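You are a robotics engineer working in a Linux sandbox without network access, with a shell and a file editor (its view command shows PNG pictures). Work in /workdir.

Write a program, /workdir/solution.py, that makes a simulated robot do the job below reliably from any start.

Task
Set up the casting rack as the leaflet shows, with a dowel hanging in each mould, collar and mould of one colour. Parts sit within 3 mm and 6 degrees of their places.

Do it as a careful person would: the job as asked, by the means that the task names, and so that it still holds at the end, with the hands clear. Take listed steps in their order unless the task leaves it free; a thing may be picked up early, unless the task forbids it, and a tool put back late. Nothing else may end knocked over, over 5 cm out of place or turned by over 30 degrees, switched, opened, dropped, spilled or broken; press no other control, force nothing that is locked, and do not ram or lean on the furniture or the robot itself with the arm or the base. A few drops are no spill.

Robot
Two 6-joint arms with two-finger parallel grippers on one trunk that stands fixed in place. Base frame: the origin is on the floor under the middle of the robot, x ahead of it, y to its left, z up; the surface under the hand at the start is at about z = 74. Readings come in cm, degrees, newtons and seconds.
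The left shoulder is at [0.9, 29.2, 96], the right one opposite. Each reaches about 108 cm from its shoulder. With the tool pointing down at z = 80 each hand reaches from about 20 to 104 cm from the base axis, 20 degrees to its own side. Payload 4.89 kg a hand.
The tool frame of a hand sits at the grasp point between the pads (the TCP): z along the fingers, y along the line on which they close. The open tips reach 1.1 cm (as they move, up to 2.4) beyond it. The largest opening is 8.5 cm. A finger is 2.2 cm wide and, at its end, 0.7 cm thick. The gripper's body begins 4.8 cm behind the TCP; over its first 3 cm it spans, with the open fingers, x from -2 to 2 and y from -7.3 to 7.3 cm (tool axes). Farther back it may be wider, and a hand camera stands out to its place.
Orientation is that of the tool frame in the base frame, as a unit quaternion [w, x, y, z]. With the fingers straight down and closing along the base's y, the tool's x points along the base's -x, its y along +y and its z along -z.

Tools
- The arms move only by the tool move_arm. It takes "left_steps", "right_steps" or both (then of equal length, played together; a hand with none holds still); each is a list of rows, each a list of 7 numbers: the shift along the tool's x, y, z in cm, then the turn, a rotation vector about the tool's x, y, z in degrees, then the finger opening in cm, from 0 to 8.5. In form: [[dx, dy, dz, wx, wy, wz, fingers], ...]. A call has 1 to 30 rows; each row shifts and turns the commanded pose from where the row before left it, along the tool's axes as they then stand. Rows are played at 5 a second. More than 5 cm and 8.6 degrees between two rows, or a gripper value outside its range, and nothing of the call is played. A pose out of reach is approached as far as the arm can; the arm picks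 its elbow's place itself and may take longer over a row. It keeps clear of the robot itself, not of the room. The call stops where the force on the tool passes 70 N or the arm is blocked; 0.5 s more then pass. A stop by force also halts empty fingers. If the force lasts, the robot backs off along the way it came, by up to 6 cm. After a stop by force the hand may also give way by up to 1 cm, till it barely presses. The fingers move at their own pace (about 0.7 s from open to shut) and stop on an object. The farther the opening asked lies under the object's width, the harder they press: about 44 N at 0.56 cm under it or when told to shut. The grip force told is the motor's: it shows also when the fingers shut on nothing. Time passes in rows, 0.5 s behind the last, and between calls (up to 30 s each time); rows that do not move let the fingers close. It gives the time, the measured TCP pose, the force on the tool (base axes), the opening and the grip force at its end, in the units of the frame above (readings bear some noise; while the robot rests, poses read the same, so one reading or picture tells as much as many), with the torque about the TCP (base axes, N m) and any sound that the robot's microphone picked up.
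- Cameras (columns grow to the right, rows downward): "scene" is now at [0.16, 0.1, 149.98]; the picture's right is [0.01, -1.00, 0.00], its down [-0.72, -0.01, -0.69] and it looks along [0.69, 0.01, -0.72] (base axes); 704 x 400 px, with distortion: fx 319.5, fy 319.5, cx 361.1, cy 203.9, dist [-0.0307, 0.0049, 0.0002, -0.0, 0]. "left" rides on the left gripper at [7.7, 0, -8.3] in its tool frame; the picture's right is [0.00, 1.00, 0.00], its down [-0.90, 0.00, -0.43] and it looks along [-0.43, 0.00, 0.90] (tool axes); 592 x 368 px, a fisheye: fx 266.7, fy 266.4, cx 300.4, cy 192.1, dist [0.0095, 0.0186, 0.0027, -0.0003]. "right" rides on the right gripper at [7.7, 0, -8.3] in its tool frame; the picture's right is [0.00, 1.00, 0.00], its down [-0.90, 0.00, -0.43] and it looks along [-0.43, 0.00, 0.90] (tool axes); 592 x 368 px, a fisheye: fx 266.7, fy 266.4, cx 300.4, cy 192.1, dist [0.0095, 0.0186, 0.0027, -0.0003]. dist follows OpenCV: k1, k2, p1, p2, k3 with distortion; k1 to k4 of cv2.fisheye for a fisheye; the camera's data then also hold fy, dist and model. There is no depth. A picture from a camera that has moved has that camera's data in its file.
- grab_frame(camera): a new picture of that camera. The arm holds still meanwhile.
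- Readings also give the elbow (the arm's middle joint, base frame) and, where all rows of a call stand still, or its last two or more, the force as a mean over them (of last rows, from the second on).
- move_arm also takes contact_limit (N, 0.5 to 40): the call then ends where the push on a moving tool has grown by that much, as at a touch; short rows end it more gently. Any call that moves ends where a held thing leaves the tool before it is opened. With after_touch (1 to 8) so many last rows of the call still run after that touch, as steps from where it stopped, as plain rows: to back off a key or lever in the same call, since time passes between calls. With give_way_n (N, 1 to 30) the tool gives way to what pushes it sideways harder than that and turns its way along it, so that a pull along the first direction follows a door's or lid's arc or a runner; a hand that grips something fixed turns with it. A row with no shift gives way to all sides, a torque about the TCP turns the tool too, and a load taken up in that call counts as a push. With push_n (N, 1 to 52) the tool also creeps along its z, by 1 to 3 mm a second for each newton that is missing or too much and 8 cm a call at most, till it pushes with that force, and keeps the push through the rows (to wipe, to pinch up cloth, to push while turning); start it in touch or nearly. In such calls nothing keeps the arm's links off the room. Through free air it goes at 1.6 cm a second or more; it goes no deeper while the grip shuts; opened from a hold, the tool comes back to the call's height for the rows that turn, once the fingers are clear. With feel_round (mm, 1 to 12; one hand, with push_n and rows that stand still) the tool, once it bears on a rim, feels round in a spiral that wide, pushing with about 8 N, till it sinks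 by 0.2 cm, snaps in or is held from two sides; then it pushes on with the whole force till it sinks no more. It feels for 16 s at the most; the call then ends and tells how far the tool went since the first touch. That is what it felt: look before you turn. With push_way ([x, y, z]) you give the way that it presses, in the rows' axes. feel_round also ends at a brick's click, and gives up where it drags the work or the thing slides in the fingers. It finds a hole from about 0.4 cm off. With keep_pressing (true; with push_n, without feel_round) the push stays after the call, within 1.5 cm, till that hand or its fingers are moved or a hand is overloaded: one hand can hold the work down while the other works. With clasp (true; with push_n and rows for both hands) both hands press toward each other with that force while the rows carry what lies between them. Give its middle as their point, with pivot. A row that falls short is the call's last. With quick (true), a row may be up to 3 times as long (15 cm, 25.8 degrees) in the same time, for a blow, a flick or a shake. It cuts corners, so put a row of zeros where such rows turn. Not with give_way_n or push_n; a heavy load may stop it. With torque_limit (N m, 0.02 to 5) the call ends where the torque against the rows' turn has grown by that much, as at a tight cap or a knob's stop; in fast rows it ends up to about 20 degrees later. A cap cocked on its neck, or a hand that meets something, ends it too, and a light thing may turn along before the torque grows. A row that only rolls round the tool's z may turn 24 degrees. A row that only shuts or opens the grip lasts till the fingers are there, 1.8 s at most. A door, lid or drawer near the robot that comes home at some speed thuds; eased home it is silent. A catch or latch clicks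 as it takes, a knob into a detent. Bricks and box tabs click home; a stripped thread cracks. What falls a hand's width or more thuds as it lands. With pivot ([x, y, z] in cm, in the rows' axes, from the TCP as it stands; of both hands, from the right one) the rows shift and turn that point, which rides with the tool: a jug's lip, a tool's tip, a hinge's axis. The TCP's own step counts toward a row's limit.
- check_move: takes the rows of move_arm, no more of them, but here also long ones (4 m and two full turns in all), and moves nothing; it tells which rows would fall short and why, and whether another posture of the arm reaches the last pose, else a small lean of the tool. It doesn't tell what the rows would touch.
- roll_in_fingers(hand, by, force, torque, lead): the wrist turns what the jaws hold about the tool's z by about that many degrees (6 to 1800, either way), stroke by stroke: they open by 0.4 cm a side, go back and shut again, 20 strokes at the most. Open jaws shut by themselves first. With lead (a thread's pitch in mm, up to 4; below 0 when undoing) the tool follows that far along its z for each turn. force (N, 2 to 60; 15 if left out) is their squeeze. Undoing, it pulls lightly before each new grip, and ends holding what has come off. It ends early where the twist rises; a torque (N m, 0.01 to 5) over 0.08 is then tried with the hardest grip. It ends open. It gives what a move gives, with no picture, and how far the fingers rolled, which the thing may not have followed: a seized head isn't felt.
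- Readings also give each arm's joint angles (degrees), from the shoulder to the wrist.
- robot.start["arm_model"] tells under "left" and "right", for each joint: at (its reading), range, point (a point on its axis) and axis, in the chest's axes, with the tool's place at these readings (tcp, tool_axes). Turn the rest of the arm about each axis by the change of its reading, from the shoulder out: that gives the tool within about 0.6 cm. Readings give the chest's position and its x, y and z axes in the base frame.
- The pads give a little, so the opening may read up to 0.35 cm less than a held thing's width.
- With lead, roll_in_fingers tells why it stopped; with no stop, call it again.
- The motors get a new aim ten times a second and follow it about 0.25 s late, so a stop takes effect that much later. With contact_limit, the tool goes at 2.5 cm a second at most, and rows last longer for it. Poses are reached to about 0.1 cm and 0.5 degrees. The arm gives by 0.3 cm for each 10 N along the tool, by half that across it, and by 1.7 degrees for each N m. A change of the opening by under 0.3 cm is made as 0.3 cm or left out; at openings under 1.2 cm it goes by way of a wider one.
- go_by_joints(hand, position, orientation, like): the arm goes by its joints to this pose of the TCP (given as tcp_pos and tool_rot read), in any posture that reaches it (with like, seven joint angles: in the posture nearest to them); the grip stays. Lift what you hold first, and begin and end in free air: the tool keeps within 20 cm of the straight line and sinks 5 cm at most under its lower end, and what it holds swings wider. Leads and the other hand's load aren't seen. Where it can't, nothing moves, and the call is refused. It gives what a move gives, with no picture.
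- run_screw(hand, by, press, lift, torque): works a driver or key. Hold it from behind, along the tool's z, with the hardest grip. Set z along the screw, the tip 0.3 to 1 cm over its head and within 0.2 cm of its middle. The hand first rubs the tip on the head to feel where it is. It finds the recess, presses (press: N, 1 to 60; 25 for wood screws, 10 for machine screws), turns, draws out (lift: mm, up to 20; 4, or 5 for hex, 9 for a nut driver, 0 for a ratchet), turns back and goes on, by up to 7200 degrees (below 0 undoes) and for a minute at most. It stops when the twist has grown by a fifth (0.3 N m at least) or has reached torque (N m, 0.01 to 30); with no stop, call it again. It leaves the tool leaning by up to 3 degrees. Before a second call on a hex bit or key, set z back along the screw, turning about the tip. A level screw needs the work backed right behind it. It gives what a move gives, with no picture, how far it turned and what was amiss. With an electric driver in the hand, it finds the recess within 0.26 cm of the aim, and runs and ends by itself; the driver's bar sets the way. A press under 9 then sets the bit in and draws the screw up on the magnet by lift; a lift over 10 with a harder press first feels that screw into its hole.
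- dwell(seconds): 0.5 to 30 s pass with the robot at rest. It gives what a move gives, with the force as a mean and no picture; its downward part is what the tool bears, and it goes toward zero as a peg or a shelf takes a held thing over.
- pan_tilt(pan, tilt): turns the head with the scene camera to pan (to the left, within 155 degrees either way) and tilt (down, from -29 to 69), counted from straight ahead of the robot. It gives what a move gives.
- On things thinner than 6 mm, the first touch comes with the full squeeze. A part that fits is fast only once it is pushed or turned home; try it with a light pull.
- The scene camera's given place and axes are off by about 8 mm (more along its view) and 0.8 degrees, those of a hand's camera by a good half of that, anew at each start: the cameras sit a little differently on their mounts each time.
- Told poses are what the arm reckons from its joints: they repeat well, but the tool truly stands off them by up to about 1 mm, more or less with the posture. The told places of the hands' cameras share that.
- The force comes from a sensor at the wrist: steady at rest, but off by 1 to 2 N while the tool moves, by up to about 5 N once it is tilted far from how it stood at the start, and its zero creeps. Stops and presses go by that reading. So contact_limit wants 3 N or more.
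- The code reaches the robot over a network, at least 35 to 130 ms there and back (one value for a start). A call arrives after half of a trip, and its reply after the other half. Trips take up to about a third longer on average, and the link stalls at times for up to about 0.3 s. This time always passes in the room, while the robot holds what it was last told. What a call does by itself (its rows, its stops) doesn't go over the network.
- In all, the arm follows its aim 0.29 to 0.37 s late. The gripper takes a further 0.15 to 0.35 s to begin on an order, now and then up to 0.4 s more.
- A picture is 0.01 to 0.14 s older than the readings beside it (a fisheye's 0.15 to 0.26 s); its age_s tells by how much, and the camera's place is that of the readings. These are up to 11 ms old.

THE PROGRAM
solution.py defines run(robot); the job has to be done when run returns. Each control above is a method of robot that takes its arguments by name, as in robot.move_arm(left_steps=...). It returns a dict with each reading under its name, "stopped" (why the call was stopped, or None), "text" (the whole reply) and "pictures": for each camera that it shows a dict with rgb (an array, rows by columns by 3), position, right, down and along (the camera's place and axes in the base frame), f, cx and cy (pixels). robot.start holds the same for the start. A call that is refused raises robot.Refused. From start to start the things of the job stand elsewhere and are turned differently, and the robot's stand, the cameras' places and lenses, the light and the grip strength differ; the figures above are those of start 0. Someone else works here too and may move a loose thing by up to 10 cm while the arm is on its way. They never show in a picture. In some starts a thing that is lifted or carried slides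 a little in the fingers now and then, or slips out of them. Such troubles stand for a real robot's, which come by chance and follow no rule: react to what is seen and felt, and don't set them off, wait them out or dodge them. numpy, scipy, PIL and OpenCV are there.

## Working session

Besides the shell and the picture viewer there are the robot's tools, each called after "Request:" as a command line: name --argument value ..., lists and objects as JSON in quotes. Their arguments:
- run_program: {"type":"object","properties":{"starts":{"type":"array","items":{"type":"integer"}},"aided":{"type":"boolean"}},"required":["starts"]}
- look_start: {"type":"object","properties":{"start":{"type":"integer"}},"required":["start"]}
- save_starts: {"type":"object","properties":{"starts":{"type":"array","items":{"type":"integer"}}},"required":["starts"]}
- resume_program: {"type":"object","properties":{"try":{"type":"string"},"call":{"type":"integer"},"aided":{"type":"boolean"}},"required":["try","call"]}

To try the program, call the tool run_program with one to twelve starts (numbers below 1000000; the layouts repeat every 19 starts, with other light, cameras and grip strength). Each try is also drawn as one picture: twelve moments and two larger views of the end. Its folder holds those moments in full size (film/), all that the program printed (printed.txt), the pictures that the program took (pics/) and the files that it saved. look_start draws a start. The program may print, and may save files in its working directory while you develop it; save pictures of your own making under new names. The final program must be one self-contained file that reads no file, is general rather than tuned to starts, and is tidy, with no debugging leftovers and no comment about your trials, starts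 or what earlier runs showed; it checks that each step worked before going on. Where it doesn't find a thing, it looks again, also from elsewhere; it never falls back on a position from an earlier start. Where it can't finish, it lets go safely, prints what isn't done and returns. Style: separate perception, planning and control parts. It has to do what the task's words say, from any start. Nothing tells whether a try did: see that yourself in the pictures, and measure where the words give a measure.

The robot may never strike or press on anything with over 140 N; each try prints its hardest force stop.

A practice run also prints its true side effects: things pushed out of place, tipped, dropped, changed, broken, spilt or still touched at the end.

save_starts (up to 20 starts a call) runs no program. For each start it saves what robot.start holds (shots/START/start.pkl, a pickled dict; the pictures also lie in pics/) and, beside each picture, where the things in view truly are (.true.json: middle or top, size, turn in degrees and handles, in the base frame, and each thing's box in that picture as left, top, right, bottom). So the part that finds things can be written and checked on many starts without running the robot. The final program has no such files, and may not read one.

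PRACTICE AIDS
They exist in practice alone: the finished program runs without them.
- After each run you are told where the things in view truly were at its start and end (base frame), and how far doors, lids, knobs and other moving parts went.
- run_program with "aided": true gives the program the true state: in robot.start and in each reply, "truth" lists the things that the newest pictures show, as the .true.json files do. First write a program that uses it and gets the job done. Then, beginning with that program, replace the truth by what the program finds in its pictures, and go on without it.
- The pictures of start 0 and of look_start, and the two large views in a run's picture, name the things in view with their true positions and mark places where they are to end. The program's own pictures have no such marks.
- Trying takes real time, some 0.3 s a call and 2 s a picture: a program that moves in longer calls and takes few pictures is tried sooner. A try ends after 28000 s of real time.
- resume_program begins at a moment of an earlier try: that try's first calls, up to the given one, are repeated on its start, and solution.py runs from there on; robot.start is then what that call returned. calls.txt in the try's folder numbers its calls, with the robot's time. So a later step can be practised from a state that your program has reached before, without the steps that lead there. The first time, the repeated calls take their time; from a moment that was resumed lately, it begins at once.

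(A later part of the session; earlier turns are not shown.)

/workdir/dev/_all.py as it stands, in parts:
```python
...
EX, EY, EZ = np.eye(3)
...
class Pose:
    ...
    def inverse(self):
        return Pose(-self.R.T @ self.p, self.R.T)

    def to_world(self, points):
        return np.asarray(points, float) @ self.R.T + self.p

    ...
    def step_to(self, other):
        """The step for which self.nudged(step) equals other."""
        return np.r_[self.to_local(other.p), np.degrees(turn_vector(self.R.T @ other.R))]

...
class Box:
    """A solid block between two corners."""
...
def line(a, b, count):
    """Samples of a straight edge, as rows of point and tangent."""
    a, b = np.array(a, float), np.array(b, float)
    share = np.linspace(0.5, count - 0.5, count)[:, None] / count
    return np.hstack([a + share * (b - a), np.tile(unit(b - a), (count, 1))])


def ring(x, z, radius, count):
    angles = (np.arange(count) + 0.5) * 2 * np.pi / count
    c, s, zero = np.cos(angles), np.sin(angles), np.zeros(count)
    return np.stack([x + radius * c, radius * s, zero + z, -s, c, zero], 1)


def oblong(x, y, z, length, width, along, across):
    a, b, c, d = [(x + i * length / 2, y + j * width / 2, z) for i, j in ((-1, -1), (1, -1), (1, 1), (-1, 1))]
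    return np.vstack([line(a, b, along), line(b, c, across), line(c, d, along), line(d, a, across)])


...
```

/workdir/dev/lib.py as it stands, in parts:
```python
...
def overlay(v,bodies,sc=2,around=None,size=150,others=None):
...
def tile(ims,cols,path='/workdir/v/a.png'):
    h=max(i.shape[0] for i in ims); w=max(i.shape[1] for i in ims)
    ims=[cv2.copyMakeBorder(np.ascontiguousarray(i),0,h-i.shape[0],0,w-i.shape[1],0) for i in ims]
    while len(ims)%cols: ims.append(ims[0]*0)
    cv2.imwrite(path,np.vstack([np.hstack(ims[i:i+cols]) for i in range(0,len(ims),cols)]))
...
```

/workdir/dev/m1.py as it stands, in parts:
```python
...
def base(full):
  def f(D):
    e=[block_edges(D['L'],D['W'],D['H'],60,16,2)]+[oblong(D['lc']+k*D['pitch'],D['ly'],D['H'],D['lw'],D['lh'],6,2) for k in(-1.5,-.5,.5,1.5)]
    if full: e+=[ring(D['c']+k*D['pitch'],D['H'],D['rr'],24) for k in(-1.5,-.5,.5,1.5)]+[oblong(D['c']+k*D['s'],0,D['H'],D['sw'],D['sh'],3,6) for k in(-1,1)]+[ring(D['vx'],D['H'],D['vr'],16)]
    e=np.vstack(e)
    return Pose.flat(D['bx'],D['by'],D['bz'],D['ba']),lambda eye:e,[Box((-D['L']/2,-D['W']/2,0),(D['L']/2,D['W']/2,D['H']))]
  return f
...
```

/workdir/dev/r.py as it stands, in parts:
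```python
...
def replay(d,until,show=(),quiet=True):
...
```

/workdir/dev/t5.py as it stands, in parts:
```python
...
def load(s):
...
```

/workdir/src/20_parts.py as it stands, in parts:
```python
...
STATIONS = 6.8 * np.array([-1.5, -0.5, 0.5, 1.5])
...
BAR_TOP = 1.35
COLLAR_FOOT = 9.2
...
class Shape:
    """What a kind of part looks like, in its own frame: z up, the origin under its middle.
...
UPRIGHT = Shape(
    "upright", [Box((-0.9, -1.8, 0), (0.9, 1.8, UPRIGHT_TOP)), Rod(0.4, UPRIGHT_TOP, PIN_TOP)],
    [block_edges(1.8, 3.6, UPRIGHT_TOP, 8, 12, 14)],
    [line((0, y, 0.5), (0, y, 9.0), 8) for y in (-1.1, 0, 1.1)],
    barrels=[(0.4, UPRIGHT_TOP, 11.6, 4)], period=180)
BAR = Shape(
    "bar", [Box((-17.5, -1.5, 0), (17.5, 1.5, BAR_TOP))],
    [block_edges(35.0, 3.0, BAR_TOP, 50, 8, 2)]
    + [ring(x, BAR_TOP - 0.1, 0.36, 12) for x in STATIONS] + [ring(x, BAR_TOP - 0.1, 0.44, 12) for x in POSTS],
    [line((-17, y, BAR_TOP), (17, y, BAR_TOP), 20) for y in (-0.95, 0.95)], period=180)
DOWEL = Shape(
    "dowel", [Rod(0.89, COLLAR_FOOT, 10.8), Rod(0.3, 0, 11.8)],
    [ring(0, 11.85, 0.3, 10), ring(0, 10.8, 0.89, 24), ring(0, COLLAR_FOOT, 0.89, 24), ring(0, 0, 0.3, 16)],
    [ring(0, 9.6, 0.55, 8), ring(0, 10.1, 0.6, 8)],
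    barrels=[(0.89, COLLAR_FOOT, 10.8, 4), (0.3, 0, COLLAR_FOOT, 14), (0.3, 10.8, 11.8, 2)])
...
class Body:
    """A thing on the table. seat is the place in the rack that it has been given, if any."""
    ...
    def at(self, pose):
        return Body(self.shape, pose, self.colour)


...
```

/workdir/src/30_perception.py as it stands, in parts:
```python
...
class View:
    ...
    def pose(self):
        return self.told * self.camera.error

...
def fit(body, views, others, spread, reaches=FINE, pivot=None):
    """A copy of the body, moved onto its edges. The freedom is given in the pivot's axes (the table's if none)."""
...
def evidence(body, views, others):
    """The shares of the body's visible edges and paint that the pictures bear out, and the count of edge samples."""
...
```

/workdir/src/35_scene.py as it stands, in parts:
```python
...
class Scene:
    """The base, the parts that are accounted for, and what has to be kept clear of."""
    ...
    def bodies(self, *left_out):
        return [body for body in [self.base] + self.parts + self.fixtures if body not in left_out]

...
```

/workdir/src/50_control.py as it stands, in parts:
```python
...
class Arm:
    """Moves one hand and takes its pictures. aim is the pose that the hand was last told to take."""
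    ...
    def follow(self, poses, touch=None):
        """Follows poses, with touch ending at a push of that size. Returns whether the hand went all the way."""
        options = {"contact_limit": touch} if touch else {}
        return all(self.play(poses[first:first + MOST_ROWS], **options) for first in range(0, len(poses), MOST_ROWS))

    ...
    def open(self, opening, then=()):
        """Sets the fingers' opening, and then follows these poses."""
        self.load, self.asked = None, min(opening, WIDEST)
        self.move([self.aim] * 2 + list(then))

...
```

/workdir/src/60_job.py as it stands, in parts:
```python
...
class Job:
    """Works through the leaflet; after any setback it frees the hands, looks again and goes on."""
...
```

```bash
cd /workdir; cat > dev/p.sh <<'E'
#!/bin/bash
grep -E '^(\[|Look|Stop|Not|While|The|real|Trace|  File|[A-Za-z]*Error)' $1/printed.txt | grep -v "${2:-scores}" | cut -c1-260 | sed 's/stopped in row/row/; s/(.* hand): the force.*now l*//; s/  */ /g; s/\[ /[/g; s/ \]/]/g' | cut -c1-${3:-140}
E
bash dev/p.sh runs/009_start0; python3 - <<'E'
import pickle
s,c=pickle.load(open('/workdir/runs/009_start0/calls.pkl','rb'))
for i,(n,k,r) in enumerate(c):
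    if 'push_n' in k: print(i+1,round(r['real']),[l for l in r['text'].split('\n') if not l.startswith(('left','right','chest','head'))], r['stopped'])
E
```

```text
[26] survey [75.8 -8.78 74.] -88.81 ['purple', 'yellow', 'pink', 'teal'] []
[26] upright False right 0.8 1.8 [75. 15. 84. 13. 10. -0.] 0.0
[28] seen [0.08 -0.09 0.] e0.86 p0.94 n83
[30] seen [0.04 -0.04 0.] e0.93 p0.98 n82
[31] grip 1.8 1.8 [0.3 -0.2 0.]
[33] held [-0.02 0.02 -0.03 0. 0.09 0.67] e0.94 p0.98 n58
[33] rack [0.05 -0.04 0.] 0.01 e0.99 p0.99 n303
[33] error [0.1 0.09 0.07]
[34] stop right row 14 [0.1 0.2 -0.3] [0.05 0.05 1.56]
[34] lowered 1.16 [0.1 0.2 -0.3]
[35] stop right t: 109.6
[36] lowered -0.17 [2.8 5.3 11.8]
[38] rack [-0.23 -0.45 0.] -1.11 e0.98 p0.96 n320
[38] verify [-0. -0.02 0.] e0.94 p0.93 n69
[39] upright False left 0.1 1.8 [83. 16. 83. -9. -0. 0.] 0.0
[41] seen [0. 0.05 0.] e0.94 p0.98 n86
[43] seen [0.02 0.02 0.] e0.94 p0.94 n81
[44] grip 1.8 1.8 [-0.1 0.3 0.5]
[45] stop left row 7 (left hand): the held thing left the tool; the commanded pose is now the measured one [0.2 0. 0.] [7.55 7.01 0.02]
Looking again: the upright slipped out of the fingers.
[52] find [('upright', array([82.3, 15.7, 80.]), 0)] []
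[52] upright False left 0.1 1.8 [82. 16. 83. -2. -0. 0.] 0.0
[54] seen [-0.02 0.06 0.] e0.89 p0.98 n87
[56] seen [0.03 0.01 0.] e0.91 p0.94 n82
[57] grip 1.8 1.8 [0.2 0.3 0.7]
[59] held [-0. 0.02 -0.01 0.08 0.19 -0.33] e0.92 p0.98 n58
[59] rack [-0.05 0.08 0.] 0.06 e0.98 p0.99 n271
[59] error [0.11 0.08 0.1]
[60] stop left row 21 [0. -0.1 1.] [0.07 -0.06 0.38]
[60] lowered -0.02 [0. -0.1 1.]
[62] rack [0.01 0. 0.] -0.02 e0.99 p0.99 n286
[62] verify [0.03 0.03 0.] e0.86 p0.89 n73
[63] bar False right 0.3 3.0 [65. -4. 78. 90. 0. 1.] 0.0
[65] seen [0.01 -0.04 0.] e0.98 p0.99 n157
[67] seen [0.02 -0.03 0.] e0.96 p0.98 n82
[69] grip 3.0 3.0 [-0.3 0.5 3.5]
[71] held [-0.02 0. -0.02 -0.06 -0.12 0.1] e0.95 p0.98 n72
[71] rack [-0. -0. 0.] -0.06 e0.95 p0.96 n60
[71] support None None
[71] support None None
[71] error [0.04 0.03 0.06]
[72] stop right row 21 [-0.8 0.5 1.9] [0.02 0.03 0.54]
[72] lowered 0.14 [-0.8 0.5 1.9]
[74] rack [-0.01 -0.05 0.] 0.05 e0.98 p0.98 n135
[74] support None None
[74] support None None
[74] verify [0. 0.05 0.] e0.87 p0.98 n130
[74] purple dowel False right 1.9 1.78 [94. -38. 86. 45. 12. -0.] 0.0
[76] seen [0.07 0.14 0.] e0.83 p0.91 n90
[78] seen [-0.07 -0.05 0.] e0.89 p0.97 n92
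[79] grip 1.78 1.8 [-0.2 0. 1.]
[81] held [0.05 0.01 -0. 0.13 -0.19 0.] e0.91 p0.97 n72
[81] rack [0.01 0.02 0.] -0.03 e0.97 p0.97 n114
[81] support [0.01 0.06 0.] e0.92 p0.97 n104
[81] error [0.29 0.23 0.06]
[83] stop right row 6 [0. 0. 1.4] [0.11 -0.03 0.68]
[83] lowered 0.28 [0. 0. 1.4]
[85] rack [-0.01 -0.01 0.] -0.06 e0.97 p0.95 n111
[85] support [0.01 -0.09 0.] e0.88 p0.97 n89
[85] verify [0.01 0.02 0.] e0.85 p0.85 n56
[85] yellow dowel False right 0.3 1.78 [93. -42. 86. -15. 12. 1.] 0.0
[87] seen [-0.07 -0.04 0.] e0.81 p0.91 n90
[89] seen [-0.12 0.01 0.] e0.77 p0.97 n93
[91] grip 1.78 1.8 [-0.5 0.2 1.5]
[93] held [-0.01 -0.05 -0.03 -0.28 -0.06 0.] e0.85 p0.91 n72
[93] rack [0.06 0. 0.] 0.11 e0.96 p0.98 n203
[93] support [0.02 -0.05 0.] e0.95 p0.99 n207
[93] error [0.31 0.05 0.05]
[94] stop right row 12 [-0.5 0.6 2.] [0.03 -0.05 8.94]
[94] lowered 9.23 [-0.5 0.6 2.]
[95] stop right t: 281.2
[97] held [0.02 -0.03 0.08 -0.09 0.21 0.] e0.90 p0.85 n72
[97] rack [-0.01 -0.01 0.] 0.03 e0.97 p0.98 n206
[97] support [-0.06 -0.03 0.] e0.95 p0.99 n210
[97] error [0.15 0.08 0.38]
[99] stop right row 5 [-1.1 0.5 1.8] [0.1 0.08 0.6]
[99] lowered 0.2 [-1.1 0.5 1.8]
[101] rack [0.02 -0.01 0.] -0.02 e0.98 p0.98 n221
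[101] support [-0.02 -0.06 0.] e0.91 p0.99 n197
[101] verify [0.23 0.11 -0.] e0.90 p0.91 n78
[101] pink dowel False right 2.2 1.78 [96. -30. 87. 61. 21. -2.] 0.0
[103] seen [-0.09 0.02 0.] e0.67 p0.97 n79
[105] seen [-0.13 0.07 0.] e0.72 p0.97 n82
[107] grip 1.78 1.76 [-0.5 0.2 1.4]
[109] held [0.06 0.13 0.05 0.71 -0.07 -0.] e0.91 p0.97 n72
[109] rack [-0.05 0.05 0.] -0.03 e0.96 p0.98 n170
[109] support [-0.04 0.11 0.] e0.91 p0.98 n122
[109] error [0.16 0.24 0.07]
[111] stop right row 4 [0.5 -0.4 2.] [0.08 -0.01 0.7]
[111] lowered 0.3 [0.5 -0.4 2.]
[113] held [0.1 0.04 -0. 0.2 -0.6 -0.] e0.92 p0.97 n72
[113] rack [0.03 -0.01 0.] 0.0 e0.96 p0.98 n166
[113] support [0.04 -0.04 0.] e0.87 p0.98 n123
[113] error [0.09 0.16 0.04]
[115] stop right row 5 [-0.7 0.9 1.5] [0.07 -0.01 0.7]
[115] lowered 0.3 [-0.7 0.9 1.5]
[117] held [0.08 0.03 0. 0.14 -0.41 -0.] e0.91 p0.97 n72
[117] rack [-0.03 0. 0.] -0.02 e0.96 p0.98 n172
[117] support [-0.02 -0.02 0.] e0.89 p0.98 n122
[117] error [0. 0.09 0.01]
[118] stop right row 30 [-0.9 0.4 1.4] [0.03 0.05 0.01]
[118] lowered 0.3 [-0.9 0.4 1.4]
[120] held [0.03 0.02 -0. 0.13 -0.19 -0.] e0.93 p0.97 n72
[120] rack [0.01 0.01 0.] 0.03 e0.96 p0.98 n170
[120] support [0.11 -0. 0.] e0.90 p0.98 n123
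[120] error [0.06 0.11 0.07]
[121] stop right row 12 [0.1 0.7 1.2] [-0. -0.02 8.96]
[121] lowered 9.25 [0.1 0.7 1.2]
[122] stop right t: 369.5
[124] held [-0.01 -0.36 0.12 -2.3 0.2 -0.01] e0.85 p0.97 n72
[124] rack [0. -0. 0.] -0.01 e0.96 p0.97 n173
[124] support [-0.02 0.06 0.] e0.88 p0.98 n115
[124] error [0.28 0.41 0.29]
[125] stop right row 30 [-1.2 -0.4 2.4] [0.01 -0.02 0.12]
[125] lowered 0.29 [-1.2 -0.4 2.4]
[127] rack [0.02 0.02 0.] 0.03 e0.97 p0.97 n133
[127] support [0. 0. 0.] e0.81 p0.97 n92
[127] verify [-0.03 -0.09 0.] e0.92 p0.97 n57
[127] teal dowel False right 0.5 1.78 [95. -33. 86. 0. 11. -1.] 0.0
[129] seen [0.28 -0.07 0.] e0.70 p0.85 n90
[131] seen [0.01 0.04 0.] e0.77 p0.97 n92
[132] grip 1.78 1.76 [0.4 0.4 0.9]
[134] held [0.04 -0.07 -0. -0.23 -0.23 0.] e0.81 p0.85 n72
[134] rack [-0.01 -0.09 0.] -0.01 e0.95 p0.98 n219
[134] support [-0.02 -0.01 0.] e0.89 p0.99 n168
[134] error [0.12 0.09 0.04]
[136] stop right row 5 [-1.2 1.1 2.] [0.06 0.02 0.65]
[136] lowered 0.25 [-1.2 1.1 2.]
[138] rack [0.02 0.02 0.] -0.01 e0.97 p0.98 n232
[138] support [0. -0.04 0.] e0.91 p0.98 n155
[138] verify [0.25 0.03 -0.] e0.86 p0.85 n77
Not done: spirit level, jacket, jacket, jacket, jacket, purple mould, yellow mould, pink mould, teal mould.
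real time 675 cpu 30 calls 139
35 23 ['t: 109.6', 'the right tool went since the first touch: [-0.44, -0.65, -0.05]'] None
95 43 ['t: 281.2', 'the right tool went since the first touch: [-0.37, 0.41, -0.09]'] None
122 50 ['t: 369.5', 'the right tool went since the first touch: [-0.33, 0.46, -0.13]'] None
```

View /workdir/runs/009_start0/film.png

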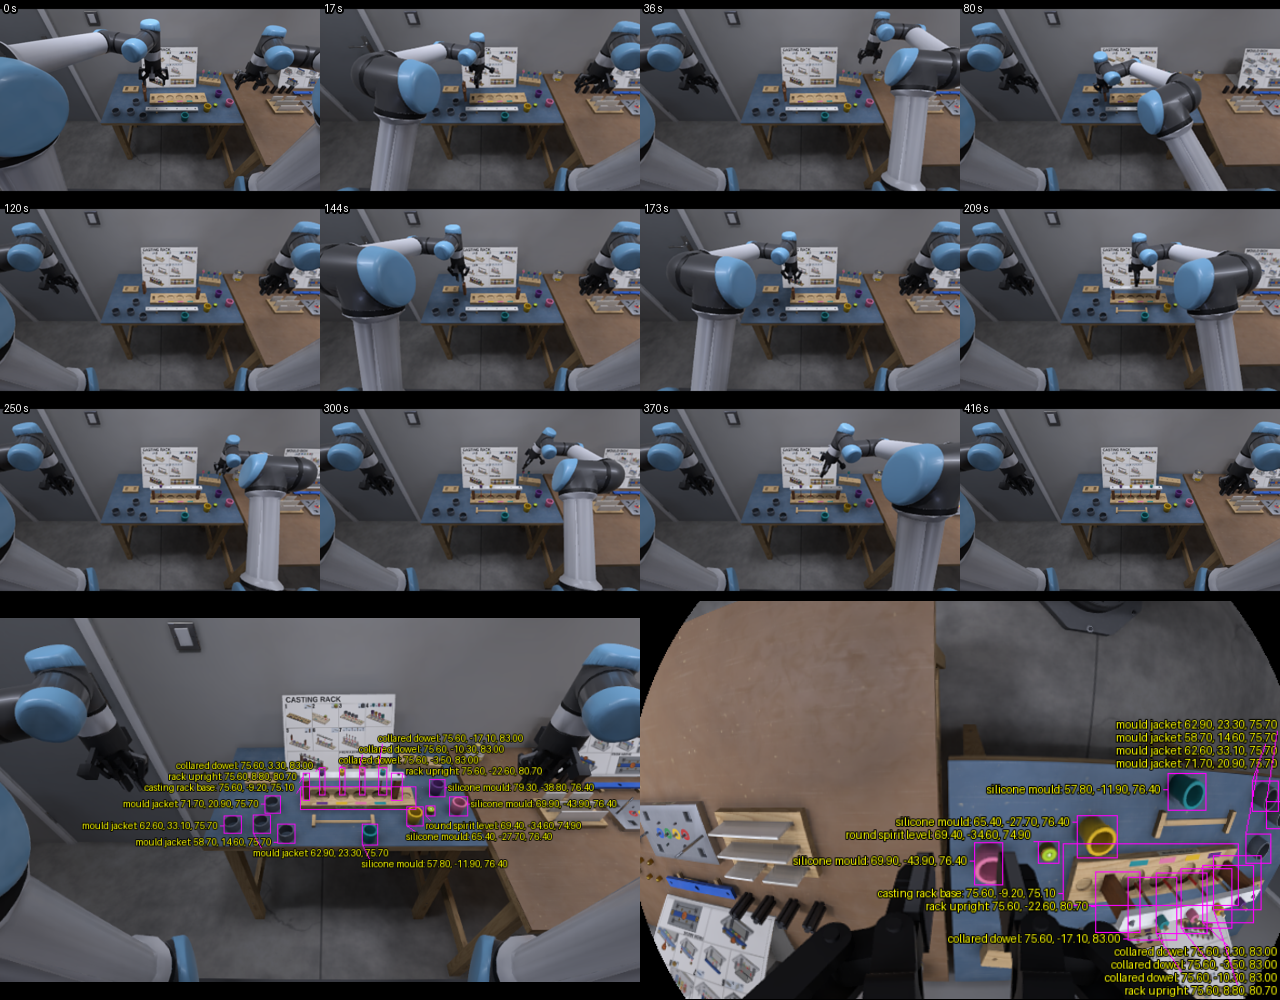

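```bash
cd /workdir; cat > dev/m5.py <<'E'
from r import *
import lib
d='runs/009_start0'
job,views,seen=replay(d,139,[])
sc=job.scene
bar=[p for p in sc.parts if p.shape is BAR][0]
ups=[p for p in sc.parts if p.shape is UPRIGHT]
dow={p.colour:p for p in sc.parts if p.shape is DOWEL}
def sub(name,creases,solids,barrels=()): return Shape(name,solids,creases,[np.zeros((0,3))],barrels)
def meas(label,body,creases,ns,spread=(.3,.3,.5,0,0,1)):
    sh=sub(label,creases,body.shape.solids); b=Body(sh,body.pose,body.colour); vs=[views[n] for n in ns]
    f=fit(b,vs,[o for o in sc.bodies(body) if o.shape is not DOWEL or body.shape is BAR],spread,(4,3,2,1.5,1.5))
    print(label,(f.pose.p-b.pose.p).round(3),'z abs',round(f.pose.p[2]-74+np.vstack(creases)[:,2].mean(),3),np.round(evidence(f,vs,[]),2))
ns=[n for n in views if n>=74 and n not in(76,78,87,89,103,105,129,131)]
print(ns)
meas('bar top',bar,[oblong(0,0,BAR_TOP,35,3,50,8)],ns)
meas('bar bottom',bar,[oblong(0,0,0,35,3,50,8)],ns)
meas('bar holes .36',bar,[ring(x,BAR_TOP-.1,.36,12) for x in STATIONS],ns)
meas('bar holes .52',bar,[ring(x,BAR_TOP,.52,12) for x in STATIONS],ns)
for c,n0 in (('purple',85),('yellow',101)):
    ms=[n for n in ns if n>=n0]
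    meas(c+' collar top',dow[c],[ring(0,10.8,.89,24)],ms,(.3,.3,.5,0,0,0))
    meas(c+' collar foot',dow[c],[ring(0,COLLAR_FOOT,.89,24)],ms,(.3,.3,.5,0,0,0))
    meas(c+' top',dow[c],[ring(0,11.85,.3,12)],ms,(.3,.3,.5,0,0,0))
ims=[overlay(views[n],[bar,dow[c]],sc=5,around=dow[c].pose.to_world(9.2*EZ),size=90,others=[bar]) for n,c in ((85,'purple'),(101,'yellow'),(138,'teal'))]
for n in (81,93,120):
    b,o,e=[x for x in seen.get(n,[])][0] if n in seen else (None,None,None)
    v=views[n]; ims.append(overlay(v,[bar],sc=5,around=bar.pose.to_world((STATIONS[{81:0,93:1,120:2}[n]],0,BAR_TOP)),size=90,others=[]))
tile(ims,3)
E
rm -f v/a.png; python3 dev/m5.py
```

```text
Looking again: the upright slipped out of the fingers.
Looking again: the right arm was stopped on its way.
end 139 End()
[74, 81, 85, 93, 97, 101, 109, 113, 117, 120, 124, 127, 134, 138]Traceback (most recent call last):
  File "/workdir/dev/m5.py", line 16, in <module>
    meas('bar top',bar,[oblong(0,0,BAR_TOP,35,3,50,8)],ns)
    ~~~~^^^^^^^^^^^^^^^^^^^^^^^^^^^^^^^^^^^^^^^^^^^^^^^^^^
  File "/workdir/dev/m5.py", line 13, in meas
    print(label,(f.pose.p-b.pose.p).round(3),'z abs',round(f.pose.p[2]-74+np.vstack(creases)[:,2].mean(),3),np.round(evidence(f,vs,[]),2))
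                                                                                                                     ~~~~~~~~^^^^^^^^^
  File "/workdir/dev/_all.py", line 654, in evidence
    found = view.materials(body.pose.to_world(body.shape.painted), others)
  File "/workdir/dev/_all.py", line 536, in materials
    found = sample(self.labels, self.project(points)[None], cv2.INTER_NEAREST)[0]
            ~~~~~~^^^^^^^^^^^^^^^^^^^^^^^^^^^^^^^^^^^^^^^^^^^^^^^^^^^^^^^^^^^^
  File "/workdir/dev/_all.py", line 450, in sample
    return cv2.remap(image, pixels.astype(np.float32), None, mode, borderMode=cv2.BORDER_REPLICATE)
           ~~~~~~~~~^^^^^^^^^^^^^^^^^^^^^^^^^^^^^^^^^^^^^^^^^^^^^^^^^^^^^^^^^^^^^^^^^^^^^^^^^^^^^^^
cv2.error: OpenCV(4.12.0) /io/opencv/modules/imgproc/src/imgwarp.cpp:1703: error: (-215:Assertion failed) !_map1.empty() in function 'remap'
```

View /workdir/v/a.png

```text
The path /workdir/v/a.png does not exist. Please provide a valid path.
```

```bash
cd /workdir; sed -i 's/\[np.zeros((0,3))\]/[np.zeros((1,3))]/' dev/m5.py; rm -f v/a.png; python3 dev/m5.py
```

```text
Looking again: the upright slipped out of the fingers.
Looking again: the right arm was stopped on its way.
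end 139 End()
[74, 81, 85, 93, 97, 101, 109, 113, 117, 120, 124, 127, 134, 138]
bar top [-0.079  0.092  0.127] z abs 12.127 [8.900e-01 9.000e-01 1.174e+03]
bar bottom [ 0.009  0.    -0.107] z abs 10.543 [  0.89   0.9  516.  ]
bar holes .36 [0. 0. 0.] z abs 11.9 [5.60e-01 9.00e-01 6.01e+02]
bar holes .52 [0. 0. 0.] z abs 12.0 [3.20e-01 9.00e-01 5.94e+02]
purple collar top [-0.126 -0.222  0.234] z abs 13.836 [8.10e-01 4.00e-02 1.33e+02]
purple collar foot [-0.122 -0.188  0.304] z abs 12.305 [9.20e-01 4.00e-02 1.27e+02]
purple top [-0.113 -0.22   0.292] z abs 14.943 [8.9e-01 4.0e-02 7.2e+01]
yellow collar top [-0.175 -0.069  0.289] z abs 13.889 [8.90e-01 5.00e-02 1.83e+02]
yellow collar foot [-0.18  -0.027  0.324] z abs 12.324 [9.10e-01 5.00e-02 1.15e+02]
yellow top [-0.18  -0.063  0.35 ] z abs 15.0 [7.80e-01 5.00e-02 1.03e+02]
```

View /workdir/v/a.png

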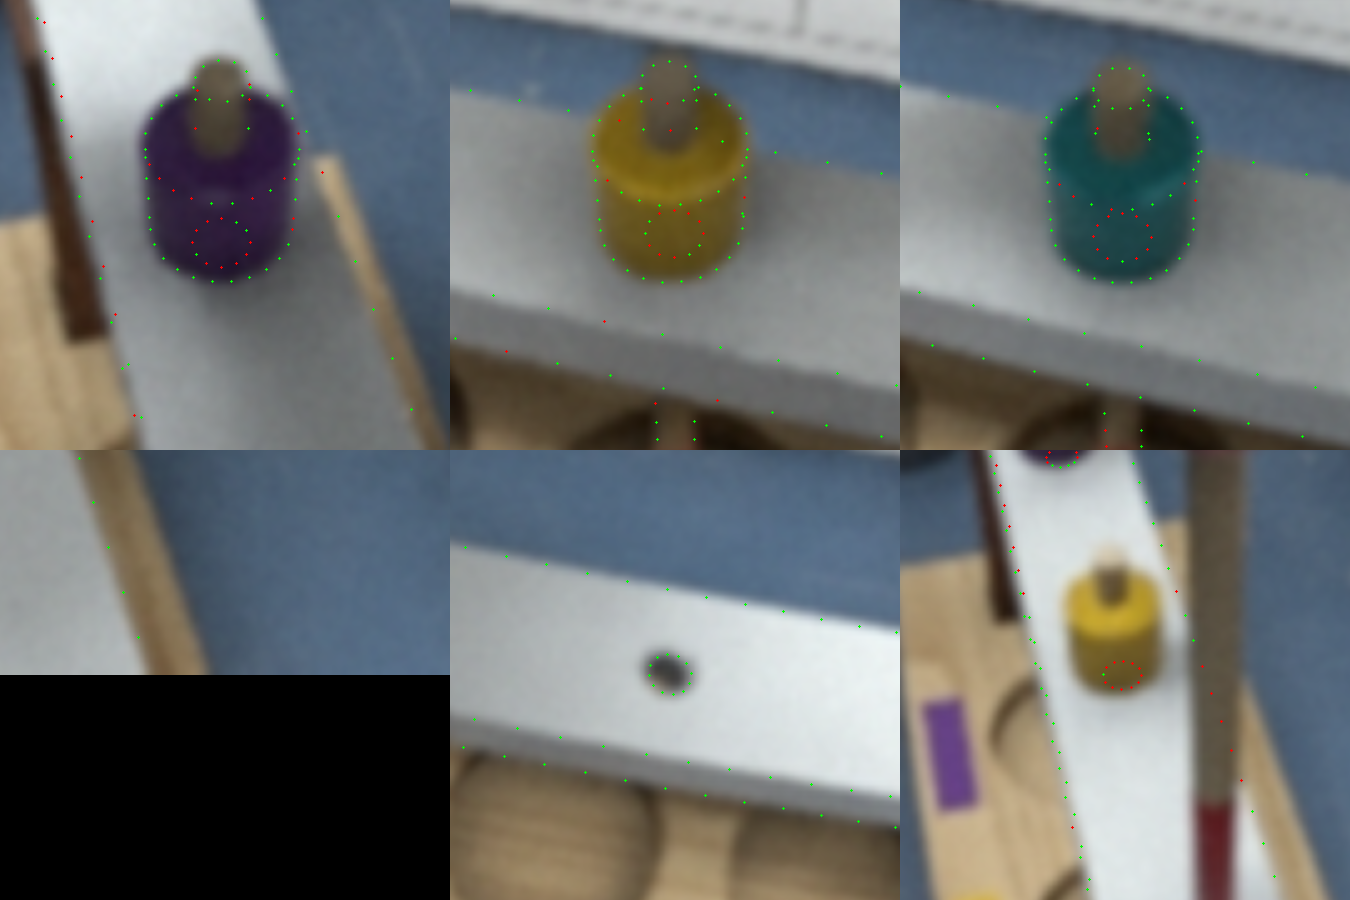

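```bash
cd /workdir; cat > dev/m6.py <<'E'
from r import *
import lib
d='runs/009_start0'
job,views,seen=replay(d,138,[])
sc=job.scene
bar=[p for p in sc.parts if p.shape is BAR][0]
def sub(name,creases,solids,barrels=()): return Shape(name,solids,creases,[np.zeros((1,3))],barrels)
def meas(label,body,creases,ns,spread,others):
    sh=sub(label,creases,[Box((-17.4,-1.3,0.1),(17.4,1.3,1.2))]); b=Body(sh,body.pose,body.colour); vs=[views[n] for n in ns]
    f=fit(b,vs,others,spread,(5,4,3,2,1.5,1.5),pivot=b.pose)
    print(label,b.pose.step_to(f.pose).round(3),'z abs',round(f.pose.p[2]-74+np.vstack(creases)[:,2].mean(),3),np.round(evidence(f,vs,others),2))
ns=[74, 81, 85, 93, 97, 101, 109, 113, 117, 120, 124, 127, 134, 138]
dows=[p for p in sc.parts if p.shape is DOWEL]
for z in (1.35,1.5,1.65):
  for y in (-1.5,1.5): meas(f'top {y} {z}',bar,[line((-17,y,z),(17,y,z),60)],ns,(0,.3,.5,0,0,.3),dows)
for y in (-1.5,1.5): meas(f'bottom {y}',bar,[line((-17,y,0),(17,y,0),60)],ns,(0,.3,.5,0,0,.3),dows)
for k,ms in ((3,[74,81,85,93,97,101,109,113,117,120,124,127]),(2,[74,81,85,93,97,101])):
  for r in (.3,.36,.42,.52): meas(f'hole {k} {r}',bar,[ring(STATIONS[k]*np.sign(bar.pose.R[:,0]@sc.base.pose.R[:,0]),1.4,r,16)],ms,(.3,.3,.5,0,0,0),[])
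ims=[]
for n,size in ((74,250),(109,120),(134,120),(93,120),(81,120),(71,250)):
    v=views[n]; t=(v.tool.to_world((0,0,10)) if size<200 else v.tool.p)
    ims.append(overlay(v,[],sc=450/size,around=t,size=size))
tile(ims,3)
E
rm -f v/a.png; python3 dev/m6.py
```

```text
Looking again: the upright slipped out of the fingers.
end 138 End()
top -1.5 1.35 [0.    0.065 0.108 0.    0.    0.045] z abs 12.108 [  0.9    0.96 535.  ]
top 1.5 1.35 [-0.     0.076  0.076  0.     0.     0.165] z abs 12.076 [  0.91   0.96 652.  ]
top -1.5 1.5 [ 0.     0.065 -0.042  0.     0.     0.045] z abs 12.108 [  0.9    0.96 535.  ]
top 1.5 1.5 [-0.     0.076 -0.074  0.     0.     0.165] z abs 12.076 [  0.91   0.96 652.  ]
top -1.5 1.65 [ 0.     0.065 -0.191  0.     0.     0.045] z abs 12.109 [  0.9    0.96 535.  ]
top 1.5 1.65 [ 0.     0.076 -0.224  0.     0.     0.165] z abs 12.076 [  0.91   0.96 652.  ]
bottom -1.5 [-0.    -0.088  0.027  0.     0.     0.052] z abs 10.677 [ 0.94  0.96 50.  ]
bottom 1.5 [-0.     0.012 -0.058  0.     0.     0.143] z abs 10.592 [  0.84   0.96 677.  ]
hole 3 0.3 [ 0.049  0.079 -0.058  0.     0.    -0.   ] z abs 11.992 [  0.7    0.88 160.  ]
hole 3 0.36 [ 0.071  0.064 -0.089  0.     0.    -0.   ] z abs 11.961 [  0.92   0.88 160.  ]
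hole 3 0.42 [ 0.015  0.099 -0.015  0.     0.    -0.   ] z abs 12.035 [  0.56   0.88 160.  ]
hole 3 0.52 [-0.062  0.07  -0.469  0.     0.    -0.   ] z abs 11.581 [  0.35   0.88 160.  ]
hole 2 0.3 [ 0.005 -0.021 -0.218  0.     0.    -0.   ] z abs 11.832 [ 0.78  0.93 64.  ]
hole 2 0.36 [ 0.045  0.1   -0.05   0.     0.    -0.   ] z abs 12.0 [ 0.88  0.93 64.  ]
hole 2 0.42 [ 0.07   0.071 -0.192  0.     0.    -0.   ] z abs 11.858 [ 0.63  0.93 64.  ]
hole 2 0.52 [-0.074 -0.041  0.002  0.     0.    -0.   ] z abs 12.052 [ 0.34  0.93 64.  ]
```

View /workdir/v/a.png

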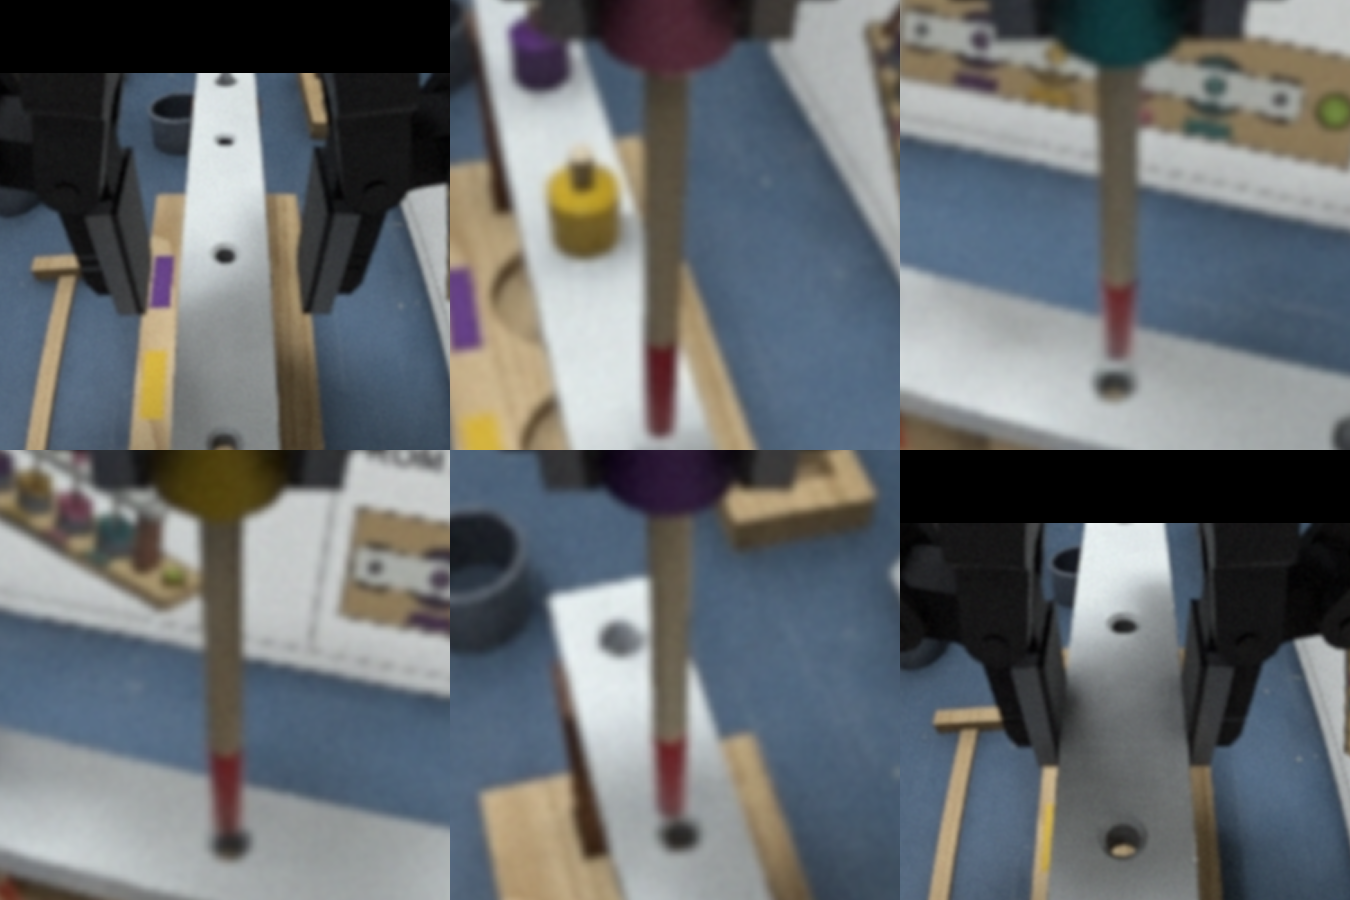

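```bash
cd /workdir; cat > dev/m7.py <<'E'
from r import *
import lib
d=sys.argv[1]
p0,l0=Arm.play,Arm.look
def play(self,poses,**o):
    a=self.aim; r=p0(self,poses,**o)
    if 'contact_limit' in o and self.load:
        k=np.argmin([abs(q.p[2]-self.pose.p[2]) for q in poses]); q=poses[k]
        tip=self.load.grip.inverse().p
        print(lib.NCALL,self.load.part,'touch' if not r else 'end','tcp',(self.pose.p-q.p).round(2),'foot',(self.pose.to_world(tip)-q.to_world(tip)).round(2),'rot',q.step_to(self.pose)[3:].round(2))
    return r
def look(self):
    a=self.aim; v=l0(self); tip=np.array((0,0,10.))
    print(lib.NCALL,'   look tcp',(v.tool.p-a.p).round(2),'foot',(v.tool.to_world(tip)-a.to_world(tip)).round(2),'rot',a.step_to(v.tool)[3:].round(2))
    return v
Arm.play,Arm.look=play,look
replay(d,int(sys.argv[2]),[0])
E
python3 dev/m7.py runs/009_start0 138 | tail -62 | sed 's/  */ /g'
```

```text
20 look tcp [0. 0.07 0.11] foot [ 0.04 -0.01 0.11] rot [ 0.45 -0.22 -0.05]
22 look tcp [0.07 0.05 0.12] foot [0.04 0.12 0.12] rot [-0.23 -0.32 0.09]
24 look tcp [0.03 0.02 0.05] foot [0.08 0.02 0.05] rot [ 0. -0.28 0.19]
26 look tcp [-0.1 -0.05 -0.04] foot [-0.12 -0.05 -0.04] rot [ 0.12 0.01 -0.2 ]
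28 look tcp [ 0.15 -0.03 -0.11] foot [ 0.14 -0.08 -0.11] rot [0.29 0.08 0.11]
30 look tcp [0.01 0.02 0.02] foot [0. 0.05 0.02] rot [-0.17 -0.02 0.26]
33 look tcp [0.14 0.02 0.09] foot [ 0.16 -0.03 0.09] rot [ 0.31 -0.07 -0.36]
34 upright touch tcp [ 0.05 0.05 -0. ] foot [ 0.06 0.06 -0. ] rot [-0.02 -0.08 -0.09]
36 upright end tcp [0.12 0.05 0.01] foot [-0.02 -0.02 0. ] rot [ 0.22 0.82 -1.28]
38 look tcp [ 0.01 -0.06 -0.44] foot [-0.16 -0.18 -0.47] rot [ 0.64 1. -0.12]
41 look tcp [-0.19 -0.17 0.09] foot [-0.2 -0.18 0.09] rot [0.07 0.05 0.27]
43 look tcp [ 0.08 -0.03 -0.05] foot [ 0.07 -0.04 -0.05] rot [0.06 0.03 0.21]
Looking again: the upright slipped out of the fingers.
48 look tcp [-0.06 0.03 -0.07] foot [-0.1 0.01 -0.07] rot [ 0.19 0.1 -0.07]
50 look tcp [ 0.06 0.01 -0.01] foot [ 0.08 0.03 -0.01] rot [-0.13 -0.11 0.28]
52 look tcp [ 0.03 -0.01 0.02] foot [-0.02 0. 0.02] rot [-0.2 0.21 -0.27]
54 look tcp [-0.03 0.04 -0.01] foot [-0.03 0.01 -0.01] rot [ 0.18 -0.02 -0.19]
56 look tcp [ 0.04 -0.06 0.03] foot [ 0.04 -0.09 0.03] rot [ 0.2 -0.01 0.45]
59 look tcp [ 0.02 0.01 -0.09] foot [ 0.07 0.01 -0.09] rot [-0.02 -0.25 -0.04]
60 upright touch tcp [ 0.07 -0.06 0.04] foot [0.12 0. 0.04] rot [-0.35 -0.26 -0.24]
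62 look tcp [ 0.01 0.05 -0.02] foot [-0. 0.05 -0.02] rot [0.01 0.11 0.11]
65 look tcp [ 0.21 -0.09 0.02] foot [ 0.22 -0.07 0.02] rot [ 0.03 -0.11 0.34]
67 look tcp [ 0.06 -0.01 0.11] foot [0.06 0. 0.11] rot [ 0. -0.09 -0.17]
71 look tcp [-0.01 0. -0.02] foot [-0.02 -0. -0.02] rot [-0.03 0.04 0.09]
72 bar touch tcp [ 0.02 0.03 -0.03] foot [ 0.02 0.04 -0.03] rot [ 0.05 -0.19 -0.12]
74 look tcp [-0.03 -0.04 0.02] foot [-0.04 -0.04 0.02] rot [-0.06 0.02 0.07]
76 look tcp [-0.04 0.05 0.15] foot [-0.03 0.02 0.15] rot [0.11 0.09 0.15]
78 look tcp [ 0.07 0.06 -0.02] foot [ 0.07 0.03 -0.03] rot [0.12 0.16 0.15]
81 look tcp [-0.29 -0.13 -0.05] foot [-0.29 -0.12 -0.05] rot [ 0.01 -0.08 -0.3 ]
82 purple dowel end tcp [ 0.1 -0.04 -0.03] foot [ 0.16 -0.07 -0.03] rot [ 0.27 0.03 -0.13]
83 purple dowel touch tcp [ 0.11 -0.03 0.11] foot [ 0.17 -0.06 0.11] rot [ 0.27 0.03 -0.13]
85 look tcp [-0.06 -0.06 -0.02] foot [-0.08 -0.07 -0.03] rot [-0.09 0.12 0.1 ]
87 look tcp [ 0.07 -0.02 -0.1 ] foot [ 0.02 0.04 -0.12] rot [-0.25 0.4 -0.15]
89 look tcp [ 0.01 -0.05 -0.05] foot [ 0. -0.09 -0.05] rot [ 0.26 -0.03 0.35]
93 look tcp [-0.22 0.01 -0.02] foot [-0.19 0.03 -0.01] rot [-0.08 -0.22 -0.23]
94 yellow dowel touch tcp [ 0.03 -0.05 -0.03] foot [ 0.03 -0.07 -0.03] rot [0.11 0.01 0. ]
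97 look tcp [ 0.01 -0.03 -0.45] foot [-0.03 0.04 -0.45] rot [-0.45 0.1 0.12]
98 yellow dowel end tcp [0.1 0.09 0.01] foot [0.15 0.04 0.01] rot [ 0.29 -0.15 -0.06]
99 yellow dowel touch tcp [0.1 0.08 0.15] foot [0.15 0.03 0.15] rot [ 0.29 -0.15 -0.06]
101 look tcp [-0.06 -0.06 0.02] foot [-0.07 -0.06 0.02] rot [0.01 0.08 0.01]
103 look tcp [-0.02 0.03 -0.14] foot [-0.01 0.04 -0.13] rot [ 0.03 -0.1 0.4 ]
105 look tcp [-0.08 -0.04 0. ] foot [-0.11 0.01 0.01] rot [-0.26 -0.18 -0.04]
109 look tcp [ 0.02 -0.08 -0.11] foot [ 0.04 -0.1 -0.12] rot [0.14 0.1 0.03]
110 pink dowel end tcp [0.07 0.03 0.04] foot [0.08 0.05 0.04] rot [-0.03 -0.11 -0.06]
111 pink dowel touch tcp [ 0.08 -0.01 0.13] foot [0.09 0.01 0.13] rot [-0.03 -0.11 -0.06]
113 look tcp [-0. 0.04 -0.02] foot [-0.01 0.05 -0.02] rot [-0.05 -0.06 0.01]
114 pink dowel end tcp [ 0.07 -0. 0.02] foot [ 0.1 -0.04 0.02] rot [ 0.13 0.12 -0.17]
115 pink dowel touch tcp [ 0.07 -0.01 0.13] foot [ 0.11 -0.01 0.13] rot [ 0.11 -0.03 -0.16]
117 look tcp [-0.04 0.04 0.01] foot [-0.1 0.03 0.01] rot [-0.31 0.13 0.12]
118 pink dowel touch tcp [0.03 0.05 0.01] foot [ 0.04 -0.01 0.01] rot [ 0.06 0.26 -0.15]
120 look tcp [-0.05 0.04 0.06] foot [-0.05 0.08 0.08] rot [-0.03 -0.22 0.03]
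121 pink dowel touch tcp [-0. -0.02 -0.01] foot [ 0.03 -0.04 -0.01] rot [ 0.17 0.04 -0.1 ]
124 look tcp [-0.04 -0.04 -0.37] foot [-0.15 -0.01 -0.37] rot [-0.68 -0.02 0.26]
125 pink dowel touch tcp [ 0.01 -0.02 0. ] foot [ 0.04 -0.03 0. ] rot [ 0.1 0.03 -0.14]
127 look tcp [-0.07 -0.03 0.03] foot [-0.07 -0.04 0.02] rot [0.01 0.08 0.06]
129 look tcp [-0.07 -0.01 -0.04] foot [-0.09 0.02 -0.04] rot [-0.14 0.12 0.24]
131 look tcp [ 0.09 -0.02 0.01] foot [ 0.11 -0.02 0.02] rot [-0. -0.16 0.23]
134 look tcp [-0.11 -0.05 -0.03] foot [-0.09 -0.11 -0.03] rot [ 0.34 0.01 -0.43]
135 teal dowel end tcp [ 0.07 0.02 -0.03] foot [ 0.09 0.01 -0.03] rot [ 0.05 -0.06 -0.05]
136 teal dowel touch tcp [0.06 0.02 0.08] foot [0.05 0.01 0.08] rot [ 0.03 0.05 -0.05]
138 look tcp [-0.1 -0.04 -0. ] foot [-0.12 -0.04 -0.01] rot [-0.01 0.11 0.04]
end 138 End()
```

```bash
cd /workdir; cat > dev/m8.py <<'E'
from r import *
import lib
d=sys.argv[1]; show=[int(x) for x in sys.argv[2:]]
H={}; h0=Scene.held; s0=Job.sight_rack; B={}
def held(self,part,view,grip):
    r=h0(self,part,view,grip); H[view.n]=r; return r
def sr(self,view,seat):
    s0(self,view,seat); B[view.n]=[s.part.at(s.part.pose) for s in seat.supports]
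Scene.held=held; Job.sight_rack=sr
job,views,seen=replay(d,max(show)+1,show)
a=[];b=[]
for n in show:
    v=views[n]; p=H[n].pose.p-.3*EZ
    a.append(overlay(v,[],sc=8,around=p,size=40)); b.append(overlay(v,[H[n]]+B[n],sc=8,around=p,size=40))
tile(a+b,len(a))
E
rm -f v/a.png; python3 dev/m8.py runs/009_start0 81 93 109 120 134
```

```text
Looking again: the upright slipped out of the fingers.
end 135 End()
```

View /workdir/v/a.png

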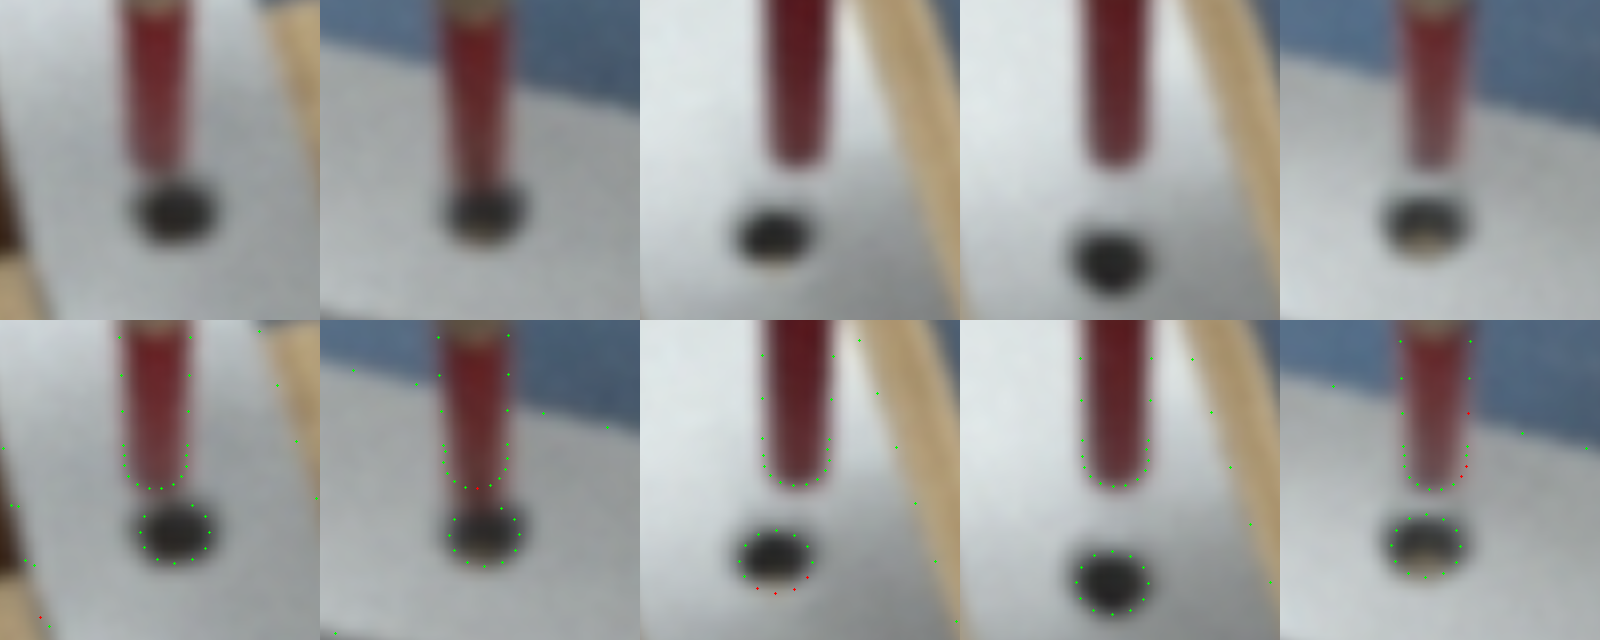

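```bash
cd /workdir; cat > dev/m9.py <<'E'
from r import *
import lib
d='runs/009_start0'
job,views,seen=replay(d,68,[])
sc=job.scene
bar=[p for p in sc.parts if p.shape is BAR][0]
def sub(name,creases,solids,barrels=()): return Shape(name,solids,creases,[np.zeros((1,3))],barrels)
def meas(label,body,creases,ns,spread,others,solids):
    sh=sub(label,creases,solids); b=Body(sh,body.pose,body.colour); vs=[views[n] for n in ns]
    f=fit(b,vs,others,spread,(3,2,1.5,1.5),pivot=b.pose)
    print(label,b.pose.step_to(f.pose).round(3),'z abs',round(f.pose.p[2]-74+np.vstack(creases)[:,2].mean(),3),np.round(evidence(f,vs,others),2))
print(bar.pose.p,bar.pose.tilt)
for ns in ([65,67],[67],[n for n in views if n<=26],[n for n in views if n<=67]):
    meas('top',bar,[oblong(0,0,1.35,35,3,50,8)],ns,(.3,.3,.5,0,0,.3),[],BAR.solids)
    meas('holes',bar,[ring(x,1.25,.36,16) for x in STATIONS],ns,(.3,.3,.5,0,0,.3),[],BAR.solids)
meas('bottom',bar,[oblong(0,0,0,35,3,50,8)],[n for n in views if n<=67],(.3,.3,.5,0,0,.3),[],BAR.solids)
for u in [p for p in sc.parts if p.shape is UPRIGHT]:
    meas('upright top',u,[oblong(0,0,9.9,1.8,3.6,8,12)],[n for n in views if 62<=n<=67 or n==38 and u.pose.p[1]<0],(.3,.3,.5,0,0,.3),[],u.shape.solids)
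E
python3 dev/m9.py
```

```text
Looking again: the upright slipped out of the fingers.
end 68 End()
[64.97236796 -4.01882261 75.29680585] 0.7945761572886462
top [ 0.088  0.004 -0.034 -0.     0.    -0.006] z abs 2.613 [  0.98   0.83 151.  ]
holes [ 0.019  0.016 -0.052 -0.    -0.     0.062] z abs 2.495 [  0.97   0.83 102.  ]
top [ 0.     0.001 -0.045 -0.     0.    -0.002] z abs 2.602 [ 0.95  0.75 55.  ]
holes [ 0.015  0.002 -0.058  0.     0.    -0.01 ] z abs 2.489 [ 0.93  0.75 38.  ]
top [ 0.038  0.034 -0.051 -0.    -0.    -0.032] z abs 2.596 [  0.99   0.95 950.  ]
holes [ 0.075  0.038 -0.046  0.    -0.    -0.095] z abs 2.501 [  0.97   0.95 544.  ]
top [ 0.068  0.02  -0.019 -0.    -0.    -0.01 ] z abs 2.628 [9.600e-01 9.800e-01 1.787e+03]
holes [ 0.071  0.033 -0.074 -0.    -0.    -0.034] z abs 2.474 [9.600e-01 9.800e-01 1.031e+03]
bottom [ 0.031 -0.028  0.716 -0.    -0.    -0.046] z abs 2.013 [6.00e-01 9.80e-01 7.64e+02]
upright top [-0.081 -0.052 -0.047  0.     0.    -0.035] z abs 10.603 [ 0.94  0.5  48.  ]
upright top [-0.013 -0.184 -0.32   0.     0.     0.033] z abs 10.33 [ 0.91  0.75 40.  ]
```

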